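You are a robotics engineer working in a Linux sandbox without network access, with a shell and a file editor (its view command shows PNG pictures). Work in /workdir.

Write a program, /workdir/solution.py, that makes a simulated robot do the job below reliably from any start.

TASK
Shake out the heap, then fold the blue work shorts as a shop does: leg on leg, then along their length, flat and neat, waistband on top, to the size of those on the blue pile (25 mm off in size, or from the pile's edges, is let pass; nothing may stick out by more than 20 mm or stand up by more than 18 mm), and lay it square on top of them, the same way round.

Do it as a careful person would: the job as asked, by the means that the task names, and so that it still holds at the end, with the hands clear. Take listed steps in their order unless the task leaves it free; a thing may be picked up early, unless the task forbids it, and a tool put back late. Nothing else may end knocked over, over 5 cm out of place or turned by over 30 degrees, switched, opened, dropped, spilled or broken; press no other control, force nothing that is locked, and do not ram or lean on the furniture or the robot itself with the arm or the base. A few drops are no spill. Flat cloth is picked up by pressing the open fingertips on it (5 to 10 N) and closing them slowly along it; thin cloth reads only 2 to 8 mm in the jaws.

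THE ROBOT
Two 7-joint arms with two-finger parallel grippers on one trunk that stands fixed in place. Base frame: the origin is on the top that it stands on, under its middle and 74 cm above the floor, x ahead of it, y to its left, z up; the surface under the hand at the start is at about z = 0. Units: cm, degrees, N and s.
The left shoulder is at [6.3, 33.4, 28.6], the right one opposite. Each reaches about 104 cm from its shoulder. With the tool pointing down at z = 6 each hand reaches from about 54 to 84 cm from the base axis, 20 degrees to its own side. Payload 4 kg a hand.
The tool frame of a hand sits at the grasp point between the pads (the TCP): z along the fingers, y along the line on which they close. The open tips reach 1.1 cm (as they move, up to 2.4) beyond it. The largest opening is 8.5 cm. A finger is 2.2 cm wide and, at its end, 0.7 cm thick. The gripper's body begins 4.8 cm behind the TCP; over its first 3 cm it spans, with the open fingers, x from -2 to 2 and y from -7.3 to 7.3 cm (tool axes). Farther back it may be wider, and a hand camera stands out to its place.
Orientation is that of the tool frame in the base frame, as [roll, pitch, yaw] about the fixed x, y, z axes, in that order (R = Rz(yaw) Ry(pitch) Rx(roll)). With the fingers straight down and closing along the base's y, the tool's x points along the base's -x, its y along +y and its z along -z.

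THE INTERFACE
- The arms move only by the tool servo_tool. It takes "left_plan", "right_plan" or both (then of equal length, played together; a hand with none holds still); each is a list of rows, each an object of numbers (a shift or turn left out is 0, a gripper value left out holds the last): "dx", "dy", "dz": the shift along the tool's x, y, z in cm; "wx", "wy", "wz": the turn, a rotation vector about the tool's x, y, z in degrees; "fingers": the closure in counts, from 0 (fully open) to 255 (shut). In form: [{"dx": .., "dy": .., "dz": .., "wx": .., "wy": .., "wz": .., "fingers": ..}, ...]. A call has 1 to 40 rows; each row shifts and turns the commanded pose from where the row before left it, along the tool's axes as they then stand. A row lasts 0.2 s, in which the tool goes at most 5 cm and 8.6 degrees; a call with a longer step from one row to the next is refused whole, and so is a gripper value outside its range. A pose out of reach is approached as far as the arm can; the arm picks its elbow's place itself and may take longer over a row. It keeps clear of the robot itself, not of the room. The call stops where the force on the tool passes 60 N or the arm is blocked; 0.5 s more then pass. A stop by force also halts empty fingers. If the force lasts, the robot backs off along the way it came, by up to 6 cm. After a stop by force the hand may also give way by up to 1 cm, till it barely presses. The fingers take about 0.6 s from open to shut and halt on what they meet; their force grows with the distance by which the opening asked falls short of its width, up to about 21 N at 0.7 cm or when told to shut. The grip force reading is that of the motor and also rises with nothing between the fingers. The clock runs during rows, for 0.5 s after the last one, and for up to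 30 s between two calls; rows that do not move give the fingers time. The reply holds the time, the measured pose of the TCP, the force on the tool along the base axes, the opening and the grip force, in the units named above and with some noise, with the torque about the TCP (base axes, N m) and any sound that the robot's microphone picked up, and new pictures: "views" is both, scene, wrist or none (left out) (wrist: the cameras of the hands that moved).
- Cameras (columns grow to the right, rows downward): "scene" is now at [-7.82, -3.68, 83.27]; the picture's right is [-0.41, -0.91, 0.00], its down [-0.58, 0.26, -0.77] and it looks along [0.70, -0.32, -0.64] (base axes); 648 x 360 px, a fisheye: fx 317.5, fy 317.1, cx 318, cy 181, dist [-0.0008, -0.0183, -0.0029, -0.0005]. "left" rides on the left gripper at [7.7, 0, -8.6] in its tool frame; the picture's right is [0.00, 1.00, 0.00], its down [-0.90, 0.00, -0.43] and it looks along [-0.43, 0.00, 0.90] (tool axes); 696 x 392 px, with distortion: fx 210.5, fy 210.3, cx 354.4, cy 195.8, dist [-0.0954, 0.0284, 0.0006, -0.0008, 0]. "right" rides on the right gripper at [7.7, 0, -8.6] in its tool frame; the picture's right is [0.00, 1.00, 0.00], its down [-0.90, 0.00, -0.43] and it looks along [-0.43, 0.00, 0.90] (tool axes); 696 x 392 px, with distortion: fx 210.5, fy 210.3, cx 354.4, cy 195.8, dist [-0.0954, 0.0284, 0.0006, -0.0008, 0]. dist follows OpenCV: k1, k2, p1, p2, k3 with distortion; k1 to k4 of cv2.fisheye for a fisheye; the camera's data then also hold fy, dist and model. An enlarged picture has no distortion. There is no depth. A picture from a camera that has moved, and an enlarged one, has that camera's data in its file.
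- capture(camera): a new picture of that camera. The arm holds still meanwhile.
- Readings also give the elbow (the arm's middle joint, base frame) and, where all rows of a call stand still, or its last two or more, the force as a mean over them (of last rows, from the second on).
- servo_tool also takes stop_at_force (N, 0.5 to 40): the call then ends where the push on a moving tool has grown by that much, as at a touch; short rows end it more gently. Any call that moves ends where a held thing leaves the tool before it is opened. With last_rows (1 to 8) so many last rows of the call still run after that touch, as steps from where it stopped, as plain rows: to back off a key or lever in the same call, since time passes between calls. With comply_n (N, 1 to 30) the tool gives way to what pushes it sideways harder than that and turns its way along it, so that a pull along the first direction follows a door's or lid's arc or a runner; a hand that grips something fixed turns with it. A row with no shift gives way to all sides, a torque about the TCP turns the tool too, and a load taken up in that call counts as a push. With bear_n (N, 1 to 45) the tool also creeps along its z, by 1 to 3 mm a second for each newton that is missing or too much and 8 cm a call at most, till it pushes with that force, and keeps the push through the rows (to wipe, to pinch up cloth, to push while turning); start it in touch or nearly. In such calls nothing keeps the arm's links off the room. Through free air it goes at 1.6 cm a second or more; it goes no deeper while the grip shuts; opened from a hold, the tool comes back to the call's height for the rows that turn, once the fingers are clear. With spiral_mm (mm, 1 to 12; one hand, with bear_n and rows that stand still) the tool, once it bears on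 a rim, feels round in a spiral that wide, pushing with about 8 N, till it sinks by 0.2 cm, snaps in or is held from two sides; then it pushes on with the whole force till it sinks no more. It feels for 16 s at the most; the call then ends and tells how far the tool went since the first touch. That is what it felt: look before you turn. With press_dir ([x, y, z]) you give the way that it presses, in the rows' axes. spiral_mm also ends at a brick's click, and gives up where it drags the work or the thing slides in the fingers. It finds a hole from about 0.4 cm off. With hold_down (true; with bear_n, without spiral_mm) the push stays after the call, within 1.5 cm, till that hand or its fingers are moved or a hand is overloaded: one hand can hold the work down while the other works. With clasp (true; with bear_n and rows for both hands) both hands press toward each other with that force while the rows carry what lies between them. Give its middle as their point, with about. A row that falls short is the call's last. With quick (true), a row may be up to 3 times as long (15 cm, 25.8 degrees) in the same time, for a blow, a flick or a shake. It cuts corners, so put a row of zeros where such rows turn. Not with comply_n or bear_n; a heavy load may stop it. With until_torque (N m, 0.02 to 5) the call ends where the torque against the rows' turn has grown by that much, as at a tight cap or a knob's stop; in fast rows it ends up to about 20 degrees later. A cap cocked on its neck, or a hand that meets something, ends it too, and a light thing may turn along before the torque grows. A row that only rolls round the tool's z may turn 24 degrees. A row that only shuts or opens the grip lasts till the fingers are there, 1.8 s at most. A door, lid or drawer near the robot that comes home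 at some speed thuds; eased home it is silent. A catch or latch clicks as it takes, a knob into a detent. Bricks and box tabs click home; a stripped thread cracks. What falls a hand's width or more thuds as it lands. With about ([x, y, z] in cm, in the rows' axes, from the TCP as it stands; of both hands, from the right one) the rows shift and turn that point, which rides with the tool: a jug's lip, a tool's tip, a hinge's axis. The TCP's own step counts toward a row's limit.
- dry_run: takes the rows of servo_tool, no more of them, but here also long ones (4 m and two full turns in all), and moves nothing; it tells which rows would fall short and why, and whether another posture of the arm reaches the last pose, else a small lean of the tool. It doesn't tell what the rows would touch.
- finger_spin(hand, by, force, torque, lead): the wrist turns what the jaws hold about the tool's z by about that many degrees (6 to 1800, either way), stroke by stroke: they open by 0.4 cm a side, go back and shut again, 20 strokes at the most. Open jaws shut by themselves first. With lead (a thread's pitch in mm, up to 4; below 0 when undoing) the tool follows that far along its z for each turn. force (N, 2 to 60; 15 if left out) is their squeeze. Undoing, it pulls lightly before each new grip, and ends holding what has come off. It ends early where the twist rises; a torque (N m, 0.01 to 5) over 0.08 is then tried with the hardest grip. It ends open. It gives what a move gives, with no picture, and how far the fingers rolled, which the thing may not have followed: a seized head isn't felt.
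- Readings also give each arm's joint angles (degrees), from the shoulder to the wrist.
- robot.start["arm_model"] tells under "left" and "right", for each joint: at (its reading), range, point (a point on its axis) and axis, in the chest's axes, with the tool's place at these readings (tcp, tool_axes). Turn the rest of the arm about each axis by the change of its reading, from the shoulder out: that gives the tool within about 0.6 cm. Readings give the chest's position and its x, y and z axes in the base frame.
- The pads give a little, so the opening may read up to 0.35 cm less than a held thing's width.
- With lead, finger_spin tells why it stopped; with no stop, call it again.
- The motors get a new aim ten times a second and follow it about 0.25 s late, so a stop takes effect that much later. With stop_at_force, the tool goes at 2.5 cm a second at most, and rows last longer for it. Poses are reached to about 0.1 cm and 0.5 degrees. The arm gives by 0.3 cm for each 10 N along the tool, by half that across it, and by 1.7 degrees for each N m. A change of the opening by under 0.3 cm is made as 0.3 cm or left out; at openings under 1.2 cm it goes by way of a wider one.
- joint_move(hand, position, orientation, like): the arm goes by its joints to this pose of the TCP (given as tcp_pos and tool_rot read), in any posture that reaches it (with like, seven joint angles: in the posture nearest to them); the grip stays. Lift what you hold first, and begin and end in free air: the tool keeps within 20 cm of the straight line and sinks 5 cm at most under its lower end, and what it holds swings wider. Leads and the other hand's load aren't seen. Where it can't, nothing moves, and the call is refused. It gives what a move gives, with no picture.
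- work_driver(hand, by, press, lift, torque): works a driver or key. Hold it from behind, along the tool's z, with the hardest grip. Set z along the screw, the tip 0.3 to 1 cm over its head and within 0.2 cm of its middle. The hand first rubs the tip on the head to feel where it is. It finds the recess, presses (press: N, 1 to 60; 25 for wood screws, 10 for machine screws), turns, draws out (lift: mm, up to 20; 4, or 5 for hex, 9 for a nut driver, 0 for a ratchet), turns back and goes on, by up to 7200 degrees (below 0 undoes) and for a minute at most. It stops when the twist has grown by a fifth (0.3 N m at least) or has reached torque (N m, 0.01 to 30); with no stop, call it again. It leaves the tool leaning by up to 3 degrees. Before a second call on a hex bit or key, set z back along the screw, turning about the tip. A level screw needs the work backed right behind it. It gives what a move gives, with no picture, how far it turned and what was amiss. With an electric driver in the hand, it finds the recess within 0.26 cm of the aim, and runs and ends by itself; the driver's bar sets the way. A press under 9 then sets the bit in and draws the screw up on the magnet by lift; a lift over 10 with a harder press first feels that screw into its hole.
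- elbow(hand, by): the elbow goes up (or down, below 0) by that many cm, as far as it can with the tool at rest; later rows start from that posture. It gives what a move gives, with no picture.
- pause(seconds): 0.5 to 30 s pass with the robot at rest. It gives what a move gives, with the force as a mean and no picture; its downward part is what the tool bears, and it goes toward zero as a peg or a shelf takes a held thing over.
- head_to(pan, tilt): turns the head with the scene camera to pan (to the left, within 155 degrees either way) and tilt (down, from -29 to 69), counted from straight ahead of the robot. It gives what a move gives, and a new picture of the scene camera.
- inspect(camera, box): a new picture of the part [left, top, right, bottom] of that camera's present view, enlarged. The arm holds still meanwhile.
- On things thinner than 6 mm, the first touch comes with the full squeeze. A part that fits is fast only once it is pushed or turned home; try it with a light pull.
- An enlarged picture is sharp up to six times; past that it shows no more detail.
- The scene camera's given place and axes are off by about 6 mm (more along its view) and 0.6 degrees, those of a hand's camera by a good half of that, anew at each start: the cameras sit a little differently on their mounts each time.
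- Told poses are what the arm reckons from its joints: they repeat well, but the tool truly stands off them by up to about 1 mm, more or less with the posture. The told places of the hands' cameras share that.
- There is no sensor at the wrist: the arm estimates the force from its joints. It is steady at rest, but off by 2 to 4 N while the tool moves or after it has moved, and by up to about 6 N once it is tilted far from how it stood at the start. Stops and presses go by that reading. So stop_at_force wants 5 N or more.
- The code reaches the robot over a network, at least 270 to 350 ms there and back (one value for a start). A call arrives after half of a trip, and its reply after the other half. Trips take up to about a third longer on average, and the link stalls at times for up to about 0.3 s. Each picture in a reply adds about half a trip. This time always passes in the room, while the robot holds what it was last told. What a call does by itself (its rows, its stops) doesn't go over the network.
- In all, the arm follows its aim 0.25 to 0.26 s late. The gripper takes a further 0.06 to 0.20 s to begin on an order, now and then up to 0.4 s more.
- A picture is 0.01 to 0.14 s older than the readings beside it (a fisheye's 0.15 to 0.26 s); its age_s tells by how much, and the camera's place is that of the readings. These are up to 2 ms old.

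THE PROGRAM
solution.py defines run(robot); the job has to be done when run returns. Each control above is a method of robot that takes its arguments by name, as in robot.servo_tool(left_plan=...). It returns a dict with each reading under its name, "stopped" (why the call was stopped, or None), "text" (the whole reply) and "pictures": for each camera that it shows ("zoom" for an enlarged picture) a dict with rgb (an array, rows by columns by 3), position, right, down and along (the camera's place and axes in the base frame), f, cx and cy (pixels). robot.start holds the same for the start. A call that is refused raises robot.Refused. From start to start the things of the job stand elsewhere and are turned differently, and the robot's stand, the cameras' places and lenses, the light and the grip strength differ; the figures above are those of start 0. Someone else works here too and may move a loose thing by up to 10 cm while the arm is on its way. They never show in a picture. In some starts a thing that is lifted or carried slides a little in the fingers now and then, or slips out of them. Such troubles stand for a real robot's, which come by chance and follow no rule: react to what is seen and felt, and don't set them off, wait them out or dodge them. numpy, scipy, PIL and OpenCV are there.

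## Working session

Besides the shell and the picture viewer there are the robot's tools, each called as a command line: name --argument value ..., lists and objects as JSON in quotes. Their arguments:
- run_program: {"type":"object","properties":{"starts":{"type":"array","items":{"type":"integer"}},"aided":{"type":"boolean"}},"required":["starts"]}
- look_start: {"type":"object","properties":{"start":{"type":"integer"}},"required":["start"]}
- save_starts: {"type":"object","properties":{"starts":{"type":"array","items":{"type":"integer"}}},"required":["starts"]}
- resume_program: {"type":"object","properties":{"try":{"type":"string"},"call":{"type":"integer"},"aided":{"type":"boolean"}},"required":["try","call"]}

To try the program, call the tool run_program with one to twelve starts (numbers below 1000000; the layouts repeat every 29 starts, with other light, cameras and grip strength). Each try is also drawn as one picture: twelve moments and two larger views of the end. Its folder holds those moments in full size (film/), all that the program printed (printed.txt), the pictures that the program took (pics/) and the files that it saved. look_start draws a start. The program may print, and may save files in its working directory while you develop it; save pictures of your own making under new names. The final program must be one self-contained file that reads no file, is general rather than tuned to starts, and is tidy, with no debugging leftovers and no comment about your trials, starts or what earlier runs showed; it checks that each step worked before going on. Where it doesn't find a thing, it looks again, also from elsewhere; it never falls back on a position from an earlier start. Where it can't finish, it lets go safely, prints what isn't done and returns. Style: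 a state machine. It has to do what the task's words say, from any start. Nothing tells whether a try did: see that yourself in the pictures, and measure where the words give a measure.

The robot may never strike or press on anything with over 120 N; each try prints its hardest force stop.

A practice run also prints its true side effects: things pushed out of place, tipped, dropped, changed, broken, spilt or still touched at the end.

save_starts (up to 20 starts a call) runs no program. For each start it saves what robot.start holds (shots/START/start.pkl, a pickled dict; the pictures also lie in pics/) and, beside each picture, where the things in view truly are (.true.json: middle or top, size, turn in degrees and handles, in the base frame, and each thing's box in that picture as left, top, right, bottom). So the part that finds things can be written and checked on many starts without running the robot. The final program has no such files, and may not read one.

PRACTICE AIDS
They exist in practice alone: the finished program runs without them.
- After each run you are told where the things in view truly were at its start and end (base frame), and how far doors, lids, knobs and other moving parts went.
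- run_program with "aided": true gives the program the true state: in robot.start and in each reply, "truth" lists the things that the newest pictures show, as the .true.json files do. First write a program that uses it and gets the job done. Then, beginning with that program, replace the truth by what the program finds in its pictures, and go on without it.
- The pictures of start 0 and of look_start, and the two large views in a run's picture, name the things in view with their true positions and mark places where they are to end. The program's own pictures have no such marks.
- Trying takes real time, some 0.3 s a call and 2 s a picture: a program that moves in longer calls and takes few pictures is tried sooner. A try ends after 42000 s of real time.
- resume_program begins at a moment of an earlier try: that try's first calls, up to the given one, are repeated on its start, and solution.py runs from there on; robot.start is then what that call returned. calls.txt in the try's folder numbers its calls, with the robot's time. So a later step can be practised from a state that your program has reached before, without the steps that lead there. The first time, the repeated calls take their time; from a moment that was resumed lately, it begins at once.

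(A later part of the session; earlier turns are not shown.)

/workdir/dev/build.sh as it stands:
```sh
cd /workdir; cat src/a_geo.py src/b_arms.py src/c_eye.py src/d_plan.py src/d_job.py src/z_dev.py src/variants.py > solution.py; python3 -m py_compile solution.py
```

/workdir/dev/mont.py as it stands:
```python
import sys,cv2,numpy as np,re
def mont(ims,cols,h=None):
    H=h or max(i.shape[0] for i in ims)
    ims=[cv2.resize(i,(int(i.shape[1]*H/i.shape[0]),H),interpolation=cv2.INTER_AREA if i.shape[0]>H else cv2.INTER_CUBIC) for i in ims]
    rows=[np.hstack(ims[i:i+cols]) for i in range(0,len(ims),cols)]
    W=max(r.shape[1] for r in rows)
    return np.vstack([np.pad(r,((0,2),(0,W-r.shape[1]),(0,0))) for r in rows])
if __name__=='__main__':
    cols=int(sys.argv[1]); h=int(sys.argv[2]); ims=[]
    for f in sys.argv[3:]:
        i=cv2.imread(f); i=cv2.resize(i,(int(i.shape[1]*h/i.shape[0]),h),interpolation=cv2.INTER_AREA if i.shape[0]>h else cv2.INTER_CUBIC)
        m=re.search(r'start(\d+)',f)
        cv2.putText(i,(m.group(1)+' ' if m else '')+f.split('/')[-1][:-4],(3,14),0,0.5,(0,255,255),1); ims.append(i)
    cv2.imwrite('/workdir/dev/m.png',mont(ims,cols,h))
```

```bash
cd /workdir; sh dev/build.sh; (python3 dev/mock.py 12 > /tmp/mock12.txt 2>&1 &) ; python3 dev/mock.py 3 > /tmp/mock3.txt 2>&1; sleep 15; cut -c1-170 /tmp/mock3.txt | tail -25; cut -c1-170 /tmp/mock12.txt | tail -30; rm -rf src_044; cp -r src src_044
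```

```text
The shorts lie folded on the pile.
3 plan left ([29.0, -12.0], 70.0, 1.2) ([32.0, 2.0], -50.0, 1.4) ([76.0, -16.0], 0.0, 0.0) ([26.0, 8.0], -35.0, 2.2) ([20.0, -15.0], -35.0, 0.4)
apex ['right', 'left'] ['right']
apex ['right', 'left'] ['right']
pair [-32.   0.] [ 75.5 -16.5] 0.0 0.0
NOTE ends 0.1 [44.5, 44.5] w 37.0
NOTE gap 6.5 at 41.4 0.1
NOTE gap 2.8 at 41.4 0.0
NOTE halved 0.023 [ 20. -15.] -35.0 area 1070 seam [0.287 4.38  4.38 ]
NOTE done [-15.5 -12.4] [13.1 14.1] seam [0.26 4.38 4.38]

The shorts lie folded on the pile.
12 plan left ([28.0, -14.0], 80.0, 2.8) ([28.0, 15.0], -80.0, 2.1) ([66.0, -15.0], 10.0, 1.6) ([32.0, 10.0], -75.0, 6.9) ([16.0, -14.0], -55.0, 14.8)
  MOCK strain 2.4 gap 19.7 roll 80 ['move', 'stretch', 'lay_pair'] [20. -6. 56.] [ 25. -38.  56.]
  MOCK strain 2.2 gap 22.9 roll 80 ['stretch', 'lay_pair', 'run'] [18.  5. 56.] [ 27. -49.  56.]
apex ['left', 'right'] ['left', 'right']
  MOCK strain 2.4 gap 19.7 roll 80 ['move', 'stretch', 'lay_pair'] [20. -6. 56.] [ 25. -38.  56.]
  MOCK strain 2.2 gap 22.9 roll 80 ['stretch', 'lay_pair', 'run'] [18.  5. 56.] [ 27. -49.  56.]
  MOCK strain 2.4 gap 19.7 roll 80 ['move', 'stretch', 'lay_pair'] [20. -6. 56.] [ 25. -38.  56.]
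  MOCK strain 2.2 gap 22.9 roll 80 ['stretch', 'lay_pair', 'run'] [18.  5. 56.] [ 27. -49.  56.]
apex ['left', 'right'] ['left', 'right']
  MOCK strain 2.4 gap 19.7 roll 80 ['move', 'stretch', 'lay_pair'] [20. -6. 56.] [ 25. -38.  56.]
  MOCK strain 2.2 gap 22.9 roll 80 ['stretch', 'lay_pair', 'run'] [18.  5. 56.] [ 27. -49.  56.]
pair [-32.   0.] [ 68.  -13.5] 10.0 1.1
  MOCK strain 0.0 gap 1.3 roll 141 ['move', 'lay', 'lay_open'] [48. 14.  4.] [16.  5.  4.]
  MOCK strain 0.0 gap 10.0 roll 142 ['release', 'lay_open', 'run'] [48. 15.  4.] [16.  7.  4.]
  MOCK strain 0.0 gap 8.9 roll 142 ['move', 'withdraw', 'lay_open'] [40. 56. 28.] [ 40. -56.  28.]
NOTE ends -0.1 [44.5, 44.5] w 37.0
NOTE gap 6.5 at 41.4 -0.1
NOTE gap 2.8 at 41.4 0.0
NOTE halved 0.012 [ 15.5 -13.5] -55.0 area 1062 seam [0.291 4.38  4.38 ]
  MOCK strain 0.0 gap 0.5 roll 83 ['move', 'reach', 'pinch'] [ 48. -22.   3.] [ 33. -31.   3.]
  MOCK strain 0.0 gap 0.5 roll 83 ['work_fingers', 'pinch', 'grasp'] [ 48. -22.   3.] [ 33. -31.   3.]
  MOCK strain 0.0 gap 0.6 roll 83 ['move', 'grasp', 'take_cross_fold'] [ 48. -22.   6.] [ 33. -31.   6.]
  MOCK strain 0.0 gap -0.0 roll 83 ['move', 'carry', 'lay_on_pile'] [53. 18. 39.] [38.  6. 39.]
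  MOCK strain 0.0 gap 1.9 roll 56 ['shake', 'lay_on_pile', 'run'] [53. 18. 39.] [38.  6. 39.]
  MOCK strain 0.0 gap 1.2 roll 70 ['move', 'lay', 'lay_on_pile'] [74. -9.  8.] [ 60. -21.   7.]
  MOCK strain 0.0 gap 1.2 roll 71 ['release', 'lay_on_pile', 'run'] [ 74. -10.   8.] [ 61. -22.   7.]
  MOCK strain 0.0 gap 1.2 roll 71 ['move', 'withdraw', 'lay_on_pile'] [40. 56. 28.] [ 40. -56.  28.]
NOTE done [-15.7 -12.3] [12.8 14.2] seam [0.27 4.7  4.22]
```

run_program --starts '[30,33,35,37,38,39,40,48,58,70,78,83]' --aided true

```text
start 30: the program ran to its end; ended at 456 s after 129 calls; force stops 0; side effects: none; picture: runs/044_start30/film.png
truly, at the start (base frame, cm): blue work shorts middle [51.6, -17.5, 3.2], its own corners (two of the hem, then the upper outer ends) [[47.2, -13.1, 0.1], [48.0, -24.2, 0.1], [45.5, -25.6, 2.6], [43.0, -12.3, 0.5]], the middle of its top edge [49.8, -25.9, 4.5], 20% lying open; folded blue work shorts middle [50.1, 20.1, 2.4], turned 105.0 degrees; folded blue work shorts middle [52.0, 19.7, 0.8], turned 102.0 degrees
truly, at the end (base frame, cm): blue work shorts middle [50.8, 18.1, 4.1], its own corners (two of the hem, then the upper outer ends) [[37.8, 29.6, 2.8], [41.5, 33.7, 4.3], [35.9, 20.8, 4.5], [37.5, 20.4, 3.6]], the middle of its top edge [40.0, 3.3, 3.6], 31% lying open
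The shorts lie folded on the pile.

start 33: the program ran to its end; ended at 670 s after 194 calls; force stops 0; side effects: none; picture: runs/044_start33/film.png
truly, at the start (base frame, cm): blue work shorts middle [67.2, -17.1, 3.2], its own corners (two of the hem, then the upper outer ends) [[61.6, -14.3, 0.1], [65.9, -24.6, 0.1], [64.1, -26.8, 2.6], [57.3, -15.0, 0.5]], the middle of its top edge [68.2, -25.7, 4.5], 19% lying open; folded blue work shorts middle [53.0, 17.5, 2.4], turned 92.0 degrees; folded blue work shorts middle [55.0, 17.8, 0.8], turned 89.0 degrees
truly, at the end (base frame, cm): blue work shorts middle [53.9, 15.4, 4.1], its own corners (two of the hem, then the upper outer ends) [[44.9, 30.4, 3.4], [49.2, 30.3, 4.2], [40.1, 21.3, 4.5], [41.5, 22.0, 3.6]], the middle of its top edge [39.5, 4.0, 3.6], 31% lying open
The shorts lie folded on the pile.

start 35: the program ran to its end; ended at 448 s after 128 calls; force stops 0; side effects: none; picture: runs/044_start35/film.png
truly, at the start (base frame, cm): blue work shorts middle [67.2, -19.8, 3.2], its own corners (two of the hem, then the upper outer ends) [[61.5, -17.3, 0.1], [66.4, -27.3, 0.1], [64.7, -29.6, 2.6], [57.3, -18.2, 0.5]], the middle of its top edge [68.8, -28.2, 4.5], 19% lying open; folded blue work shorts middle [54.7, 18.7, 2.4], turned 93.0 degrees; folded blue work shorts middle [56.6, 18.9, 0.8], turned 90.0 degrees
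truly, at the end (base frame, cm): blue work shorts middle [55.2, 16.6, 4.1], its own corners (two of the hem, then the upper outer ends) [[46.1, 31.0, 4.2], [48.5, 32.1, 3.9], [41.6, 22.4, 4.5], [41.5, 21.2, 3.3]], the middle of its top edge [41.3, 4.4, 3.8], 31% lying open
The shorts lie folded on the pile.

start 37: the program ran to its end; ended at 434 s after 126 calls; force stops 0; side effects: none; picture: runs/044_start37/film.png
truly, at the start (base frame, cm): blue work shorts middle [65.6, -18.4, 3.2], its own corners (two of the hem, then the upper outer ends) [[61.4, -13.8, 0.1], [61.6, -24.9, 0.1], [59.1, -26.2, 2.6], [57.2, -12.8, 0.5]], the middle of its top edge [63.4, -26.8, 4.5], 19% lying open; folded blue work shorts middle [63.3, 21.0, 2.4], turned 104.0 degrees; folded blue work shorts middle [65.1, 20.7, 0.8], turned 101.0 degrees
truly, at the end (base frame, cm): blue work shorts middle [64.4, 18.5, 4.1], its own corners (two of the hem, then the upper outer ends) [[54.6, 33.6, 3.7], [53.0, 30.3, 4.4], [49.0, 19.7, 3.5], [49.6, 21.8, 4.1]], the middle of its top edge [52.8, 2.8, 4.3], 32% lying open
The shorts lie folded on the pile.

start 38: the program ran to its end; ended at 688 s after 182 calls; force stops 0; side effects: none; picture: runs/044_start38/film.png
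truly, at the start (base frame, cm): blue work shorts middle [47.7, -53.5, 3.2], its own corners (two of the hem, then the upper outer ends) [[46.8, -47.3, 0.1], [40.9, -56.7, 0.1], [38.1, -56.4, 2.6], [43.8, -44.2, 0.5]], the middle of its top edge [41.3, -59.2, 4.5], 20% lying open; folded blue work shorts middle [72.6, -23.1, 2.4], turned 44.0 degrees; folded blue work shorts middle [74.1, -24.5, 0.8], turned 42.0 degrees
truly, at the end (base frame, cm): blue work shorts middle [77.4, -29.4, 3.9], its own corners (two of the hem, then the upper outer ends) [[88.4, -21.6, 4.6], [83.1, -13.5, 3.8], [70.7, -17.6, 4.3], [63.7, -16.0, 4.4]], the middle of its top edge [56.7, -30.9, 4.5], 33% lying open

start 39: the program ran to its end; ended at 441 s after 127 calls; force stops 0; side effects: none; picture: runs/044_start39/film.png
truly, at the start (base frame, cm): blue work shorts middle [65.9, -17.0, 3.2], its own corners (two of the hem, then the upper outer ends) [[61.5, -12.6, 0.1], [62.3, -23.7, 0.1], [59.9, -25.2, 2.6], [57.3, -11.9, 0.5]], the middle of its top edge [64.2, -25.5, 4.5], 19% lying open; folded blue work shorts middle [58.5, 25.9, 2.4], turned 93.0 degrees; folded blue work shorts middle [60.4, 26.0, 0.8], turned 91.0 degrees
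truly, at the end (base frame, cm): blue work shorts middle [59.4, 23.3, 4.1], its own corners (two of the hem, then the upper outer ends) [[48.9, 37.8, 4.8], [54.4, 37.4, 4.4], [45.4, 29.0, 5.0], [46.4, 27.8, 3.4]], the middle of its top edge [45.4, 10.2, 4.1], 31% lying open; folded blue work shorts middle [58.5, 25.9, 2.4], turned 93.0 degrees
The shorts lie folded on the pile.

start 40: the program ran to its end; ended at 419 s after 117 calls; force stops 0; side effects: none; picture: runs/044_start40/film.png
truly, at the start (base frame, cm): blue work shorts middle [67.5, -16.7, 3.2], its own corners (two of the hem, then the upper outer ends) [[62.5, -12.9, 0.1], [64.8, -23.8, 0.1], [62.6, -25.5, 2.6], [58.2, -12.7, 0.5]], the middle of its top edge [66.9, -25.2, 4.5], 19% lying open; folded blue work shorts middle [65.7, 24.1, 2.4], turned 102.0 degrees; folded blue work shorts middle [67.4, 23.9, 0.8], turned 99.0 degrees
truly, at the end (base frame, cm): blue work shorts middle [67.2, 22.3, 4.1], its own corners (two of the hem, then the upper outer ends) [[57.5, 37.2, 3.4], [55.0, 34.9, 4.0], [52.7, 24.9, 3.6], [52.7, 26.5, 4.1]], the middle of its top edge [54.7, 7.6, 4.6], 32% lying open
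The shorts lie folded on the pile.

start 48: the program ran to its end; ended at 547 s after 161 calls; force stops 0; side effects: none; picture: runs/044_start48/film.png
truly, at the start (base frame, cm): blue work shorts middle [63.7, 39.6, 3.2], its own corners (two of the hem, then the upper outer ends) [[57.6, 38.1, 0.1], [67.5, 33.0, 0.1], [67.4, 30.2, 2.6], [54.7, 34.9, 0.5]], the middle of its top edge [69.9, 33.7, 4.5], 20% lying open; folded blue work shorts middle [28.7, 59.5, 2.4], turned 135.0 degrees; folded blue work shorts middle [30.0, 61.0, 0.8], turned 132.0 degrees
truly, at the end (base frame, cm): blue work shorts middle [32.3, 60.0, 4.1], its own corners (two of the hem, then the upper outer ends) [[14.4, 62.5, 3.8], [14.4, 65.0, 4.2], [20.1, 52.2, 3.4], [19.0, 56.2, 3.9]], the middle of its top edge [31.0, 42.2, 4.2], 30% lying open; folded blue work shorts middle [28.7, 59.6, 2.4], turned 135.0 degrees; folded blue work shorts middle [30.0, 61.0, 0.8], turned 132.0 degrees
The shorts lie folded on the pile.

start 58: the program ran to its end; ended at 616 s after 178 calls; force stops 0; side effects: none; picture: runs/044_start58/film.png
truly, at the start (base frame, cm): blue work shorts middle [46.5, -47.0, 3.2], its own corners (two of the hem, then the upper outer ends) [[45.5, -40.8, 0.1], [39.6, -50.2, 0.1], [36.8, -49.9, 2.6], [42.6, -37.7, 0.5]], the middle of its top edge [40.1, -52.7, 4.5], 19% lying open; folded blue work shorts middle [67.9, -14.3, 2.4], turned 57.0 degrees; folded blue work shorts middle [69.0, -15.6, 0.8], turned 54.0 degrees
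truly, at the end (base frame, cm): blue work shorts middle [68.4, -19.1, 4.1], its own corners (two of the hem, then the upper outer ends) [[73.2, -1.9, 4.9], [74.5, -1.8, 2.7], [63.6, -5.1, 2.5], [60.8, -7.3, 3.2]], the middle of its top edge [49.6, -18.3, 4.5], 32% lying open
The shorts lie folded on the pile.

start 70: the program ran to its end; ended at 785 s after 251 calls; force stops 0; side effects: none; picture: runs/044_start70/film.png
truly, at the start (base frame, cm): blue work shorts middle [38.2, -41.3, 3.2], its own corners (two of the hem, then the upper outer ends) [[36.8, -35.2, 0.1], [31.6, -45.0, 0.1], [28.8, -44.9, 2.6], [33.7, -32.3, 0.5]], the middle of its top edge [32.2, -47.5, 4.5], 20% lying open; folded blue work shorts middle [61.8, -6.7, 2.4], turned 43.0 degrees; folded blue work shorts middle [63.1, -8.2, 0.8], turned 40.0 degrees
truly, at the end (base frame, cm): blue work shorts middle [34.5, -29.5, 0.7], its own corners (two of the hem, then the upper outer ends) [[56.1, -47.9, 3.3], [54.5, -47.7, 0.1], [31.9, -7.3, 0.1], [32.8, -6.9, 2.3]], the middle of its top edge [16.0, -10.7, 1.8], 50% lying open
Setback: an arm can't get where it should
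Setback: a move was stopped: stopped in row 14 (left hand): the arm was blocked (arm near the other arm); the commanded pose is now the measured one

start 78: the program ran to its end; ended at 752 s after 233 calls; force stops 2, the hardest at 213 N; side effects: work shorts is still touched; picture: runs/044_start78/film.png
truly, at the start (base frame, cm): blue work shorts middle [33.4, -51.7, 3.2], its own corners (two of the hem, then the upper outer ends) [[32.0, -45.6, 0.1], [26.8, -55.5, 0.1], [24.0, -55.4, 2.6], [28.8, -42.7, 0.5]], the middle of its top edge [27.4, -57.9, 4.5], 19% lying open; folded blue work shorts middle [58.6, -15.7, 2.4], turned 47.0 degrees; folded blue work shorts middle [60.2, -16.8, 0.8], turned 44.0 degrees
truly, at the end (base frame, cm): blue work shorts middle [37.3, 4.7, 1.5], its own corners (two of the hem, then the upper outer ends) [[62.4, -5.3, 4.3], [62.9, -2.4, 6.1], [27.2, 26.0, 1.8], [27.6, 24.4, 0.1]], the middle of its top edge [15.2, 15.8, 3.9], 46% lying open
Setback: a move was stopped: stopped in row 1 (right hand): the force on the tool passed its limit at 72 N (the readings are from after the stop); the commanded pose is now the measured one
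Setback: a move was stopped: stopped in row 1 (right hand): the force on the tool passed its limit at 213 N (the readings are from after the stop); the commanded pose is now the measured one

start 83: the program ran to its end; ended at 529 s after 157 calls; force stops 0; side effects: none; picture: runs/044_start83/film.png
truly, at the start (base frame, cm): blue work shorts middle [61.3, 30.6, 3.2], its own corners (two of the hem, then the upper outer ends) [[55.2, 31.4, 0.1], [62.6, 23.1, 0.1], [61.5, 20.5, 2.6], [51.3, 29.4, 0.5]], the middle of its top edge [65.1, 22.9, 4.5], 20% lying open; folded blue work shorts middle [28.9, 52.7, 2.4], turned 150.0 degrees; folded blue work shorts middle [30.5, 53.8, 0.8], turned 147.0 degrees
truly, at the end (base frame, cm): blue work shorts middle [32.1, 54.2, 4.1], its own corners (two of the hem, then the upper outer ends) [[14.2, 57.2, 3.8], [14.5, 53.4, 4.0], [20.9, 45.9, 3.4], [21.0, 45.0, 4.5]], the middle of its top edge [35.8, 35.4, 4.3], 31% lying open; folded blue work shorts middle [28.9, 52.7, 2.4], turned 150.0 degrees; folded blue work shorts middle [30.5, 53.8, 0.8], turned 147.0 degrees
Setback: the right hand doesn't hold the cloth
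The shorts lie folded on the pile.
```

```bash
cd /workdir; python3 dev/seq.py 044 | cut -c1-700; python3 dev/folds.py 044
```

```text
## 30 [L53 W1+9]@69 H1W1+9:b22w22@109 H1W1+9:b16w20@130 H1W0:b11w21@163 [L61 H1]@175 H1H0:b33w36!@220 WHANG@243 HALVED@315 FHANG@337 DONE@455
## 33 [L51 W1+8]@67 H1W1+7:b13w14@110 H1W0:b7@143 [L69 H1]@156 H1H0:b14w11@195 W0H0:b0@231 [L53 H0]@243 H1H0:b10w7@289 H1H0:b12w11@314 H1W0:b15w25@345 [L62 H1]@358 H1W1:b3@399 H1H0:b34w36!@434 WHANG@457 HALVED@527 FHANG@547 DONE@668
## 35 [L56 W1+9]@67 H1W1+8:b8w5@105 H1W0:b2@138 [L71 H1]@151 H1W1:b0@193 H1H0:b33w36!@229 WHANG@250 HALVED@304 FHANG@323 DONE@447
## 37 [L62 W0+10]@60 H0W0+9:b6@98 H0W0+9:b2@119 [L71 H0]@132 H0H1:b35w36!@179 H0H1:b35w38!@203 WHANG@226 HALVED@291 FHANG@310 DONE@433
## 38 [L58 H1]@63 H0+7H1:b17w24@104 H0+7H1+7:b34w36!@128 WHANG@147 HALVED@206 FHANG@232 DONE@360 [L63 W1]@379 H1W1:b0@418 H1H0:b35w37!@457 WHANG@480 HALVED@536 FHANG@558 DONE@687
## 39 [L54 W1+9]@62 H1W1+8:b23w23@105 H1W1+8:b21w23@126 H1W0:b4@157 [L67 H1]@170 H1H0:b34w36!@210 WHANG@231 HALVED@298 FHANG@321 DONE@439
## 40 [L63 W0+11]@62 H0W0+6:b0@102 H0H1+16:b16w18@136 [L59 H0]@150 H0H1:b34w37!@188 WHANG@211 HALVED@269 FHANG@292 DONE@418
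## 48 [L44 W1]@71 [L65 H1]@103 H0H1:b15w25@141 W1H1:b3@178 [L71 H1]@190 W1H1:b0@237 H0H1:b34w37!@280 WHANG@301 HALVED@386 FHANG@413 DONE@546
## 58 [L50 W1+8]@65 [L52 H1]@98 H1W1:b0@139 H1H0:b24w26@183 H1H0:b27w30@204 [L61 H1]@216 H1W1+13:b18w22@267 H1W1+12:b20w28@290 H1W1+12:b26w36@316 [L52 H0+15]@330 H1W1+12:b26w35@369 H1W1+12:b27w37!@391 WHANG@413 HALVED@473 FHANG@491 DONE@614
## 70 [L48 W1+8]@64 [L67 H1]@94 [L70 H1]@107 H1H0:b34w37!@146 H1H0:b35w37!@171 WHANG@195 HALVED@259 <an arm can't get where> [L47 H0]@300 [L54 W0+15]@332 W0+12H0:b0@376 W0+12H0:b0@400 [L47 H0]@415 [L43 W0+11]@443 [L71 H1]@470 [L71 H1]@483 H0H1:b6@525 H0H1:b10w9@550 W0H1:b0@586 [L70 H1]@599 W1H1:b6@640 H0H1:b30w36!@677 WHANG@696 HALVED@764 <a move was stopped: st>
## 78 [L54 W1+7]@65 H1W1+7:b13w14@106 H1W0:b0@137 [L70 H1]@149 H1W1:b0@191 H1H0:b34w37!@231 WHANG@255 <a move was stopped: st> [L52 H1+22]@349 W1H1+15:b0@384 W1H1+15:b0@413 W1H0:b0@443 [L29 W1]@454 [L53 H0+16]@486 H1H0+13:b17w17@528 H1H0+12:b10w18@550 H1W1+7:b0@587 [L67 H1]@598 H1H0:b33w36!@645 WHANG@668 <a move was stopped: st>
## 83 [L45 W1]@64 [L60 H1]@91 W1H1:b0@130 <the right hand doesn't> [L50 W1]@158 [L64 H1]@187 W1H1:b0@233 H0H1:b33w37!@268 WHANG@289 HALVED@361 FHANG@408 DONE@528
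044_start30 [27.   0.2] [ span 18.9 1.05/1.27 0.72/1.15 0.68/0.68 0.68/0.68 | hems 5.2 apart
044_start33 [26.5  0.1] [ span 18.9 0.81/0.73 0.73/0.73 0.73/0.68 0.73/0.68 | hems 4.3 apart
044_start35 [27.2  0.3] [ span 18.6 0.87/0.67 0.67/0.67 0.64/0.64 0.64/0.64 | hems 3.1 apart
044_start37 [27.1  0. ] [ span 18.8 1.0/0.65 0.92/0.65 0.65/0.65 0.65/0.65 | hems 3.5 apart
044_start38 [26.5  0.4] [ span 18.7 1.15/0.79 0.79/0.76 0.76/0.76 0.76/0.76 | hems 3.0 apart
044_start38 [31.5  2.3] [ span 16.5 0.76/0.79 0.72/0.65 0.72/0.65 0.72/0.65 | hems 9.7 apart
044_start39 [26.3  0.3] [ span 18.6 0.74/0.9 0.7/0.7 0.66/0.66 0.66/0.66 | hems 6.6 apart
044_start40 [27.3  0.2] [ span 18.6 0.99/0.75 0.68/0.68 0.68/0.68 0.68/0.68 | hems 3.3 apart
044_start48 [25.7 -0.1] [ span 18.7 0.81/0.83 0.73/0.75 0.73/0.75 0.73/0.75 | hems 2.0 apart
044_start58 [27.  0.] [43 span 18.5 0.8/0.84 0.77/0.73 0.77/0.66 0.77/0.66 | hems 1.5 apart
044_start70 [27.3  0.6] [   | SETBACK an arm can't get where it should
044_start70 [28.7  1.6] [   | SETBACK a move was stopped: stopped in r
044_start83 [26.6 -0.1] [ span 18.9 1.08/0.8 1.04/0.76 | retry
044_start83 [26.6 -0.1] [ span 17.0 1.04/0.88 0.76/0.8 0.76/0.68 0.76/0.68 | hems 3.8 apart
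```

```bash
cd /workdir; for s in 30 33 35 37 38 39 40 48 58 70 78 83; do echo "== $s"; grep -E "^FINAL|NOTE done|NOTE halved|^fold" runs/044_start$s/log.txt | cut -c1-260; done
```

```text
== 30
NOTE halved 0.092 [ 18.2 -14.9] -36.2 area 1198 seam [0.092 5.02  4.38 ]
fold [27.   0.2] [46.  28.5] 0.069
FINAL placed own [[12.4, 9.3], [15.0, 4.8], [5.0, 12.9], [3.5, 11.9], [-13.2, 14.0]] z [3.3, 4.5, 5.9, 4.7] top 6.9 quad [[-15.5, -10.1], [12.7, -11.8], [12.4, 9.3], [-13.1, 14.1]]
FINAL placed own [[12.5, 9.4], [15.4, 4.8], [4.4, 13.5], [3.6, 12.1], [-13.5, 13.9]] z [2.9, 4.4, 4.5, 3.6] top 6.0 quad [[-15.5, -10.4], [12.7, -11.7], [12.5, 9.4], [-13.9, 13.6]]
FINAL placed own [[12.4, 9.4], [15.4, 4.8], [4.4, 13.5], [3.6, 12.1], [-13.6, 14.1]] z [2.8, 4.3, 4.5, 3.6] top 5.7 quad [[-15.6, -10.5], [12.6, -11.8], [12.4, 9.4], [-13.9, 13.9]]
NOTE done [-15.5 -13.8] [15.7 13.4] seam [0.072 4.54  3.26 ]
FINAL final own [[12.5, 9.4], [15.5, 4.8], [4.4, 13.5], [3.6, 12.1], [-13.5, 14.1]] z [2.8, 4.3, 4.5, 3.6] top 5.7 quad [[-15.5, -10.6], [12.7, -11.8], [12.5, 9.4], [-13.8, 13.8]]
== 33
NOTE halved 0.066 [ 18.9 -14.5] -37.7 area 1164 seam [0.084 5.18  3.9  ]
fold [26.5  0.1] [45.7 28.6] 0.07
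FINAL placed own [[13.2, 7.7], [12.8, 3.4], [4.1, 12.3], [5.0, 11.0], [-13.0, 13.9]] z [4.0, 4.5, 5.1, 3.9] top 6.7 quad [[11.1, -13.8], [14.4, 7.4], [-13.6, 14.0], [-15.7, -10.8]]
FINAL placed own [[13.1, 7.6], [12.9, 3.4], [4.2, 12.7], [4.9, 11.2], [-13.0, 13.9]] z [3.3, 4.1, 4.5, 3.6] top 5.7 quad [[10.8, -14.4], [14.4, 7.4], [-13.9, 14.0], [-15.9, -10.9]]
FINAL placed own [[13.2, 7.6], [12.9, 3.4], [4.2, 12.8], [4.9, 11.3], [-13.0, 14.0]] z [3.4, 4.2, 4.5, 3.6] top 5.7 quad [[10.9, -14.4], [14.4, 7.3], [-13.9, 14.1], [-16.0, -10.8]]
NOTE done [-15.4 -13.6] [15.  13.6] seam [0.075 4.7   3.9  ]
FINAL final own [[13.2, 7.6], [12.9, 3.4], [4.2, 12.8], [4.9, 11.3], [-13.0, 14.0]] z [3.4, 4.2, 4.5, 3.6] top 5.7 quad [[10.9, -14.4], [14.4, 7.3], [-13.9, 14.1], [-16.0, -10.8]]
== 35
NOTE halved 0.082 [ 19.6 -14.4] -37.2 area 1186 seam [0.091 4.86  5.18 ]
fold [27.2  0.3] [46.9 28.3] 0.071
FINAL placed own [[12.2, 8.1], [13.0, 5.1], [4.5, 12.6], [3.0, 13.0], [-13.5, 14.2]] z [5.8, 4.2, 5.0, 4.0] top 7.1 quad [[11.8, -12.7], [13.0, 7.7], [-13.6, 14.2], [-14.9, -10.6]]
FINAL placed own [[12.7, 8.0], [13.7, 5.4], [4.4, 12.8], [3.2, 13.1], [-13.6, 14.0]] z [4.4, 4.0, 4.4, 3.3] top 5.9 quad [[-15.1, -11.0], [11.8, -13.2], [13.9, 7.7], [-14.1, 13.8]]
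FINAL placed own [[12.7, 7.9], [13.7, 5.5], [4.4, 12.9], [3.2, 13.1], [-13.6, 14.1]] z [4.2, 3.9, 4.5, 3.3] top 5.9 quad [[-15.1, -11.0], [11.8, -13.2], [14.0, 7.5], [-14.1, 13.9]]
NOTE done [-15.7 -13.6] [14.8 13.1] seam [0.079 5.02  4.06 ]
FINAL final own [[12.7, 7.9], [13.7, 5.5], [4.4, 12.9], [3.2, 13.1], [-13.6, 14.1]] z [4.2, 3.9, 4.5, 3.3] top 5.9 quad [[-15.1, -11.0], [11.8, -13.2], [14.0, 7.5], [-14.1, 13.9]]
== 37
NOTE halved 0.099 [20.1 -6. ] -48.4 area 1212 seam [0.124 3.74  4.38 ]
fold [27.1  0. ] [46.3 28.8] 0.061
FINAL placed own [[14.3, 5.6], [11.5, 7.7], [2.3, 13.9], [4.3, 12.6], [-14.6, 14.7]] z [3.9, 4.6, 4.6, 5.3] top 7.1 quad [[-16.4, -9.9], [10.7, -12.8], [15.5, 5.6], [-15.1, 14.7]]
FINAL placed own [[14.3, 5.4], [11.5, 7.7], [2.1, 14.2], [4.1, 13.1], [-15.1, 14.6]] z [3.7, 4.4, 3.6, 4.0] top 5.7 quad [[-15.7, -11.1], [11.5, -12.9], [15.6, 5.5], [-15.9, 14.5]]
FINAL placed own [[14.3, 5.4], [11.5, 7.7], [2.2, 14.2], [4.1, 13.1], [-15.1, 14.6]] z [3.7, 4.4, 3.5, 4.1] top 5.7 quad [[-15.7, -11.2], [11.5, -12.9], [15.6, 5.5], [-15.8, 14.6]]
NOTE done [-16.  -14.1] [15.7 14.1] seam [0.121 3.26  3.1  ]
FINAL final own [[14.3, 5.4], [11.5, 7.7], [2.2, 14.2], [4.1, 13.1], [-15.1, 14.6]] z [3.7, 4.4, 3.5, 4.1] top 5.7 quad [[-15.7, -11.2], [11.5, -12.9], [15.6, 5.5], [-15.8, 14.6]]
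== 38
NOTE halved 0.066 [ 26.4 -20.5] 10.9 area 1144 seam [0.114 3.9   4.54 ]
fold [26.5  0.4] [45.7 27.8] 0.08
FINAL placed own [[13.9, -1.5], [14.1, 1.5], [1.7, 8.1], [3.1, 7.0], [-14.8, 8.9]] z [2.7, 3.9, 4.4, 5.6] top 7.7 quad [[10.9, -19.3], [14.1, 1.5], [-15.9, 9.1], [-16.9, -14.3]]
FINAL placed own [[13.8, -1.4], [14.1, 1.5], [1.7, 8.2], [3.3, 7.1], [-14.7, 8.7]] z [2.7, 3.8, 3.8, 4.0] top 6.7 quad [[11.0, -19.5], [14.1, 1.5], [-15.9, 9.0], [-16.9, -14.9]]
FINAL placed own [[13.8, -1.4], [14.1, 1.5], [1.7, 8.2], [3.3, 7.1], [-14.8, 8.7]] z [2.7, 3.8, 3.7, 4.0] top 6.5 quad [[11.0, -19.5], [14.1, 1.5], [-15.9, 9.0], [-16.9, -15.1]]
NOTE done [-14.8 -16.4] [17.1 13.6] seam [0.106 3.9   5.18 ]
FINAL final own [[15.9, 2.3], [16.3, 5.2], [4.1, 12.3], [5.6, 11.1], [-12.4, 13.4]] z [2.7, 3.8, 3.7, 4.0] top 6.5 quad [[12.5, -15.8], [16.3, 5.2], [-13.5, 13.7], [-15.2, -10.4]]
NOTE halved 0.208 [ 23.7 -17.1] 6.5 area 1311 seam [0.288 4.22  2.62 ]
fold [31.5  2.3] [37.8 32.4] 0.0
FINAL placed own [[13.8, -6.1], [16.0, 3.3], [4.8, 8.7], [1.1, 14.5], [-14.2, 10.4]] z [5.1, 3.6, 4.5, 5.5] top 6.9 quad [[-12.2, -12.3], [16.4, -16.1], [16.0, 3.3], [-14.2, 10.6]]
FINAL placed own [[14.1, -6.1], [16.3, 3.3], [4.8, 9.1], [1.0, 15.4], [-14.5, 10.4]] z [4.7, 3.8, 4.2, 4.5] top 5.9 quad [[-12.5, -12.4], [16.3, -16.3], [1.0, 15.4], [-14.5, 10.4]]
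FINAL placed own [[14.2, -6.2], [16.3, 3.3], [4.8, 9.3], [1.0, 15.5], [-14.5, 10.2]] z [4.6, 3.8, 4.3, 4.4] top 5.8 quad [[-12.4, -12.5], [16.3, -16.3], [1.0, 15.5], [-14.5, 10.2]]
NOTE done [-14.1 -16.8] [18.4 14.7] seam [0.082 8.38  8.06 ]
FINAL final own [[14.2, -6.1], [16.4, 3.3], [4.8, 9.4], [1.1, 15.5], [-14.5, 10.2]] z [4.6, 3.8, 4.3, 4.4] top 5.8 quad [[-12.3, -12.4], [16.4, -16.3], [1.1, 15.5], [-14.5, 10.2]]
== 39
NOTE halved 0.057 [ 19.  -11.3] -29.4 area 1146 seam [0.09 5.02 4.22]
fold [26.3  0.3] [45.7 28.8] 0.064
FINAL placed own [[12.2, 9.0], [11.6, 2.4], [3.9, 12.7], [2.8, 12.7], [-14.6, 14.0]] z [5.4, 6.1, 6.2, 4.3] top 7.1 quad [[-16.0, -10.9], [10.5, -13.0], [12.2, 9.0], [-14.6, 14.0]]
FINAL placed own [[12.6, 8.9], [11.7, 3.4], [3.9, 12.8], [2.5, 12.0], [-14.9, 13.8]] z [5.0, 4.9, 4.9, 3.5] top 6.3 quad [[-16.0, -11.5], [10.5, -13.4], [12.6, 8.9], [-14.9, 13.8]]
FINAL placed own [[12.4, 9.0], [11.7, 3.5], [3.8, 12.9], [2.5, 12.0], [-15.0, 13.9]] z [4.8, 4.4, 5.0, 3.4] top 6.2 quad [[-15.9, -11.6], [10.5, -13.3], [12.4, 9.0], [-15.0, 13.9]]
NOTE done [-15.7 -13.9] [15.  13.7] seam [0.086 4.86  4.06 ]
FINAL final own [[12.4, 9.0], [11.7, 3.5], [3.8, 12.9], [2.5, 12.0], [-15.0, 13.9]] z [4.8, 4.4, 5.0, 3.4] top 6.2 quad [[-15.9, -11.6], [10.5, -13.3], [12.4, 9.0], [-15.0, 13.9]]
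== 40
NOTE halved 0.120 [ 19.8 -12.5] -26.7 area 1234 seam [0.116 4.06  4.06 ]
fold [27.3  0.2] [46.9 29.1] 0.053
FINAL placed own [[14.5, 5.4], [12.7, 8.2], [3.6, 12.5], [4.8, 12.1], [-13.5, 14.1]] z [3.5, 4.1, 3.6, 4.9] top 7.1 quad [[-15.8, -11.0], [11.8, -13.0], [15.8, 5.6], [-14.0, 14.2]]
FINAL placed own [[14.5, 5.3], [12.7, 8.2], [3.5, 12.6], [5.1, 12.2], [-13.9, 14.1]] z [3.5, 4.0, 3.6, 4.0] top 6.0 quad [[-16.2, -10.9], [12.0, -13.3], [16.0, 5.7], [-14.7, 14.2]]
FINAL placed own [[14.5, 5.3], [12.8, 8.2], [3.5, 12.5], [5.1, 12.2], [-13.9, 14.2]] z [3.4, 4.0, 3.6, 4.1] top 5.7 quad [[-16.2, -11.1], [11.9, -13.4], [15.9, 5.6], [-14.8, 14.2]]
NOTE done [-15.1 -13.6] [16.2 13.4] seam [0.092 3.58  3.9  ]
FINAL final own [[14.5, 5.4], [12.8, 8.3], [3.5, 12.6], [5.1, 12.3], [-13.8, 14.3]] z [3.4, 4.0, 3.6, 4.1] top 5.7 quad [[-16.1, -11.0], [11.9, -13.3], [15.9, 5.7], [-14.8, 14.3]]
== 48
NOTE halved 0.087 [ 45.6 -10.2] 44.0 area 1165 seam [0.117 3.74  5.5  ]
fold [25.7 -0.1] [44.9 28.5] 0.074
FINAL placed own [[11.7, 8.1], [13.0, 6.6], [0.8, 11.2], [4.7, 8.6], [-13.8, 10.7]] z [3.7, 4.5, 3.8, 4.4] top 6.9 quad [[-14.1, -13.7], [11.8, -13.8], [13.4, 6.6], [-15.1, 10.7]]
FINAL placed own [[12.1, 8.1], [13.9, 6.3], [0.7, 11.3], [4.5, 9.3], [-13.9, 10.7]] z [3.8, 4.2, 3.6, 3.9] top 5.8 quad [[-14.4, -14.4], [12.0, -14.4], [13.9, 6.3], [-15.6, 10.9]]
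FINAL placed own [[12.2, 8.1], [13.9, 6.3], [0.8, 11.3], [4.5, 9.3], [-13.9, 10.7]] z [3.8, 4.2, 3.4, 3.9] top 5.8 quad [[-14.4, -14.6], [12.0, -14.5], [13.9, 6.3], [-15.6, 10.8]]
NOTE done [-15.7 -14.3] [13.8 13.3] seam [0.087 5.82  5.5  ]
FINAL final own [[12.2, 8.1], [13.9, 6.3], [0.8, 11.3], [4.5, 9.3], [-13.9, 10.7]] z [3.8, 4.2, 3.4, 3.9] top 5.8 quad [[-14.4, -14.6], [12.0, -14.5], [13.9, 6.3], [-15.6, 10.8]]
== 58
NOTE halved 0.085 [ 27.5 -19.1] 24.1 area 1176 seam [0.088 4.7   4.54 ]
fold [27.  0.] [43.1 28.5] 0.08
FINAL placed own [[13.2, 2.5], [14.1, 1.3], [5.3, 8.4], [1.8, 9.7], [-13.0, 13.2]] z [4.6, 2.8, 2.9, 3.2] top 6.9 quad [[-18.9, -10.6], [8.5, -17.0], [14.8, 0.8], [-13.4, 13.3]]
FINAL placed own [[13.2, 2.4], [14.0, 1.4], [5.3, 8.7], [1.9, 9.8], [-13.3, 13.2]] z [4.7, 2.7, 2.4, 3.2] top 5.9 quad [[-19.3, -10.9], [8.7, -17.7], [14.9, 0.9], [-14.0, 13.2]]
FINAL placed own [[13.3, 2.3], [14.1, 1.3], [5.4, 8.6], [2.0, 9.8], [-13.3, 13.2]] z [4.9, 2.7, 2.5, 3.2] top 5.8 quad [[-19.4, -10.9], [8.7, -17.7], [15.0, 0.8], [-14.0, 13.3]]
NOTE done [-16.1 -15.3] [17.4 14.6] seam [0.072 4.22  4.38 ]
FINAL final own [[15.9, 6.8], [16.7, 5.9], [7.4, 12.4], [4.0, 13.3], [-11.6, 15.3]] z [4.9, 2.7, 2.5, 3.2] top 5.8 quad [[-15.5, -9.2], [13.0, -13.6], [17.7, 5.5], [-12.3, 15.4]]
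== 70
NOTE halved 0.080 [ 16.  -11.5] -72.6 area 1170 seam [0.087 4.86  4.06 ]
fold [27.3  0.6] [47.2 28.5] 0.067
NOTE halved 0.103 [ 17.  -10.6] -76.0 area 1204 seam [0.116 3.9   3.58 ]
fold [28.7  1.6] [46.2 31.6] 0.0
== 78
== 83
NOTE halved 0.078 [ 42.4 -16.2] 43.1 area 1164 seam [0.11 3.58 4.54]
fold [26.6 -0.1] [46.8 28.6] 0.065
fold [26.6 -0.1] [46.8 28.6] 0.065
FINAL placed own [[14.9, 3.6], [12.6, 6.6], [3.6, 9.6], [3.2, 10.9], [-14.3, 12.0]] z [3.7, 4.3, 4.5, 5.9] top 7.1 quad [[-15.6, -12.8], [11.3, -14.7], [16.2, 3.5], [-14.7, 12.0]]
FINAL placed own [[15.0, 3.5], [12.8, 6.6], [3.4, 9.8], [2.9, 10.7], [-14.7, 11.4]] z [3.8, 4.1, 3.4, 4.6] top 6.0 quad [[-16.0, -12.5], [11.9, -14.8], [13.8, 6.5], [-15.1, 11.7]]
FINAL placed own [[15.0, 3.5], [12.8, 6.6], [3.5, 9.9], [3.0, 10.6], [-14.6, 11.5]] z [3.8, 4.0, 3.4, 4.5] top 5.7 quad [[-15.9, -12.8], [11.9, -14.8], [13.9, 6.4], [-15.1, 11.8]]
NOTE done [-15.6 -14.1] [16.2 13.5] seam [0.126 4.54  4.22 ]
FINAL final own [[15.0, 3.5], [12.8, 6.6], [3.5, 9.9], [3.0, 10.6], [-14.6, 11.5]] z [3.8, 4.0, 3.4, 4.5] top 5.7 quad [[-15.9, -12.8], [11.9, -14.8], [13.9, 6.4], [-15.1, 11.8]]
```

```bash
cd /workdir; python3 dev/mont.py 4 380 $(for s in 30 33 35 37 39 40 48 58 83 38; do ls runs/044_start$s/v*_done.jpg | tail -1; done) $(ls runs/044_start38/v*_done.jpg | head -1)
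```

```text
(no output)
```

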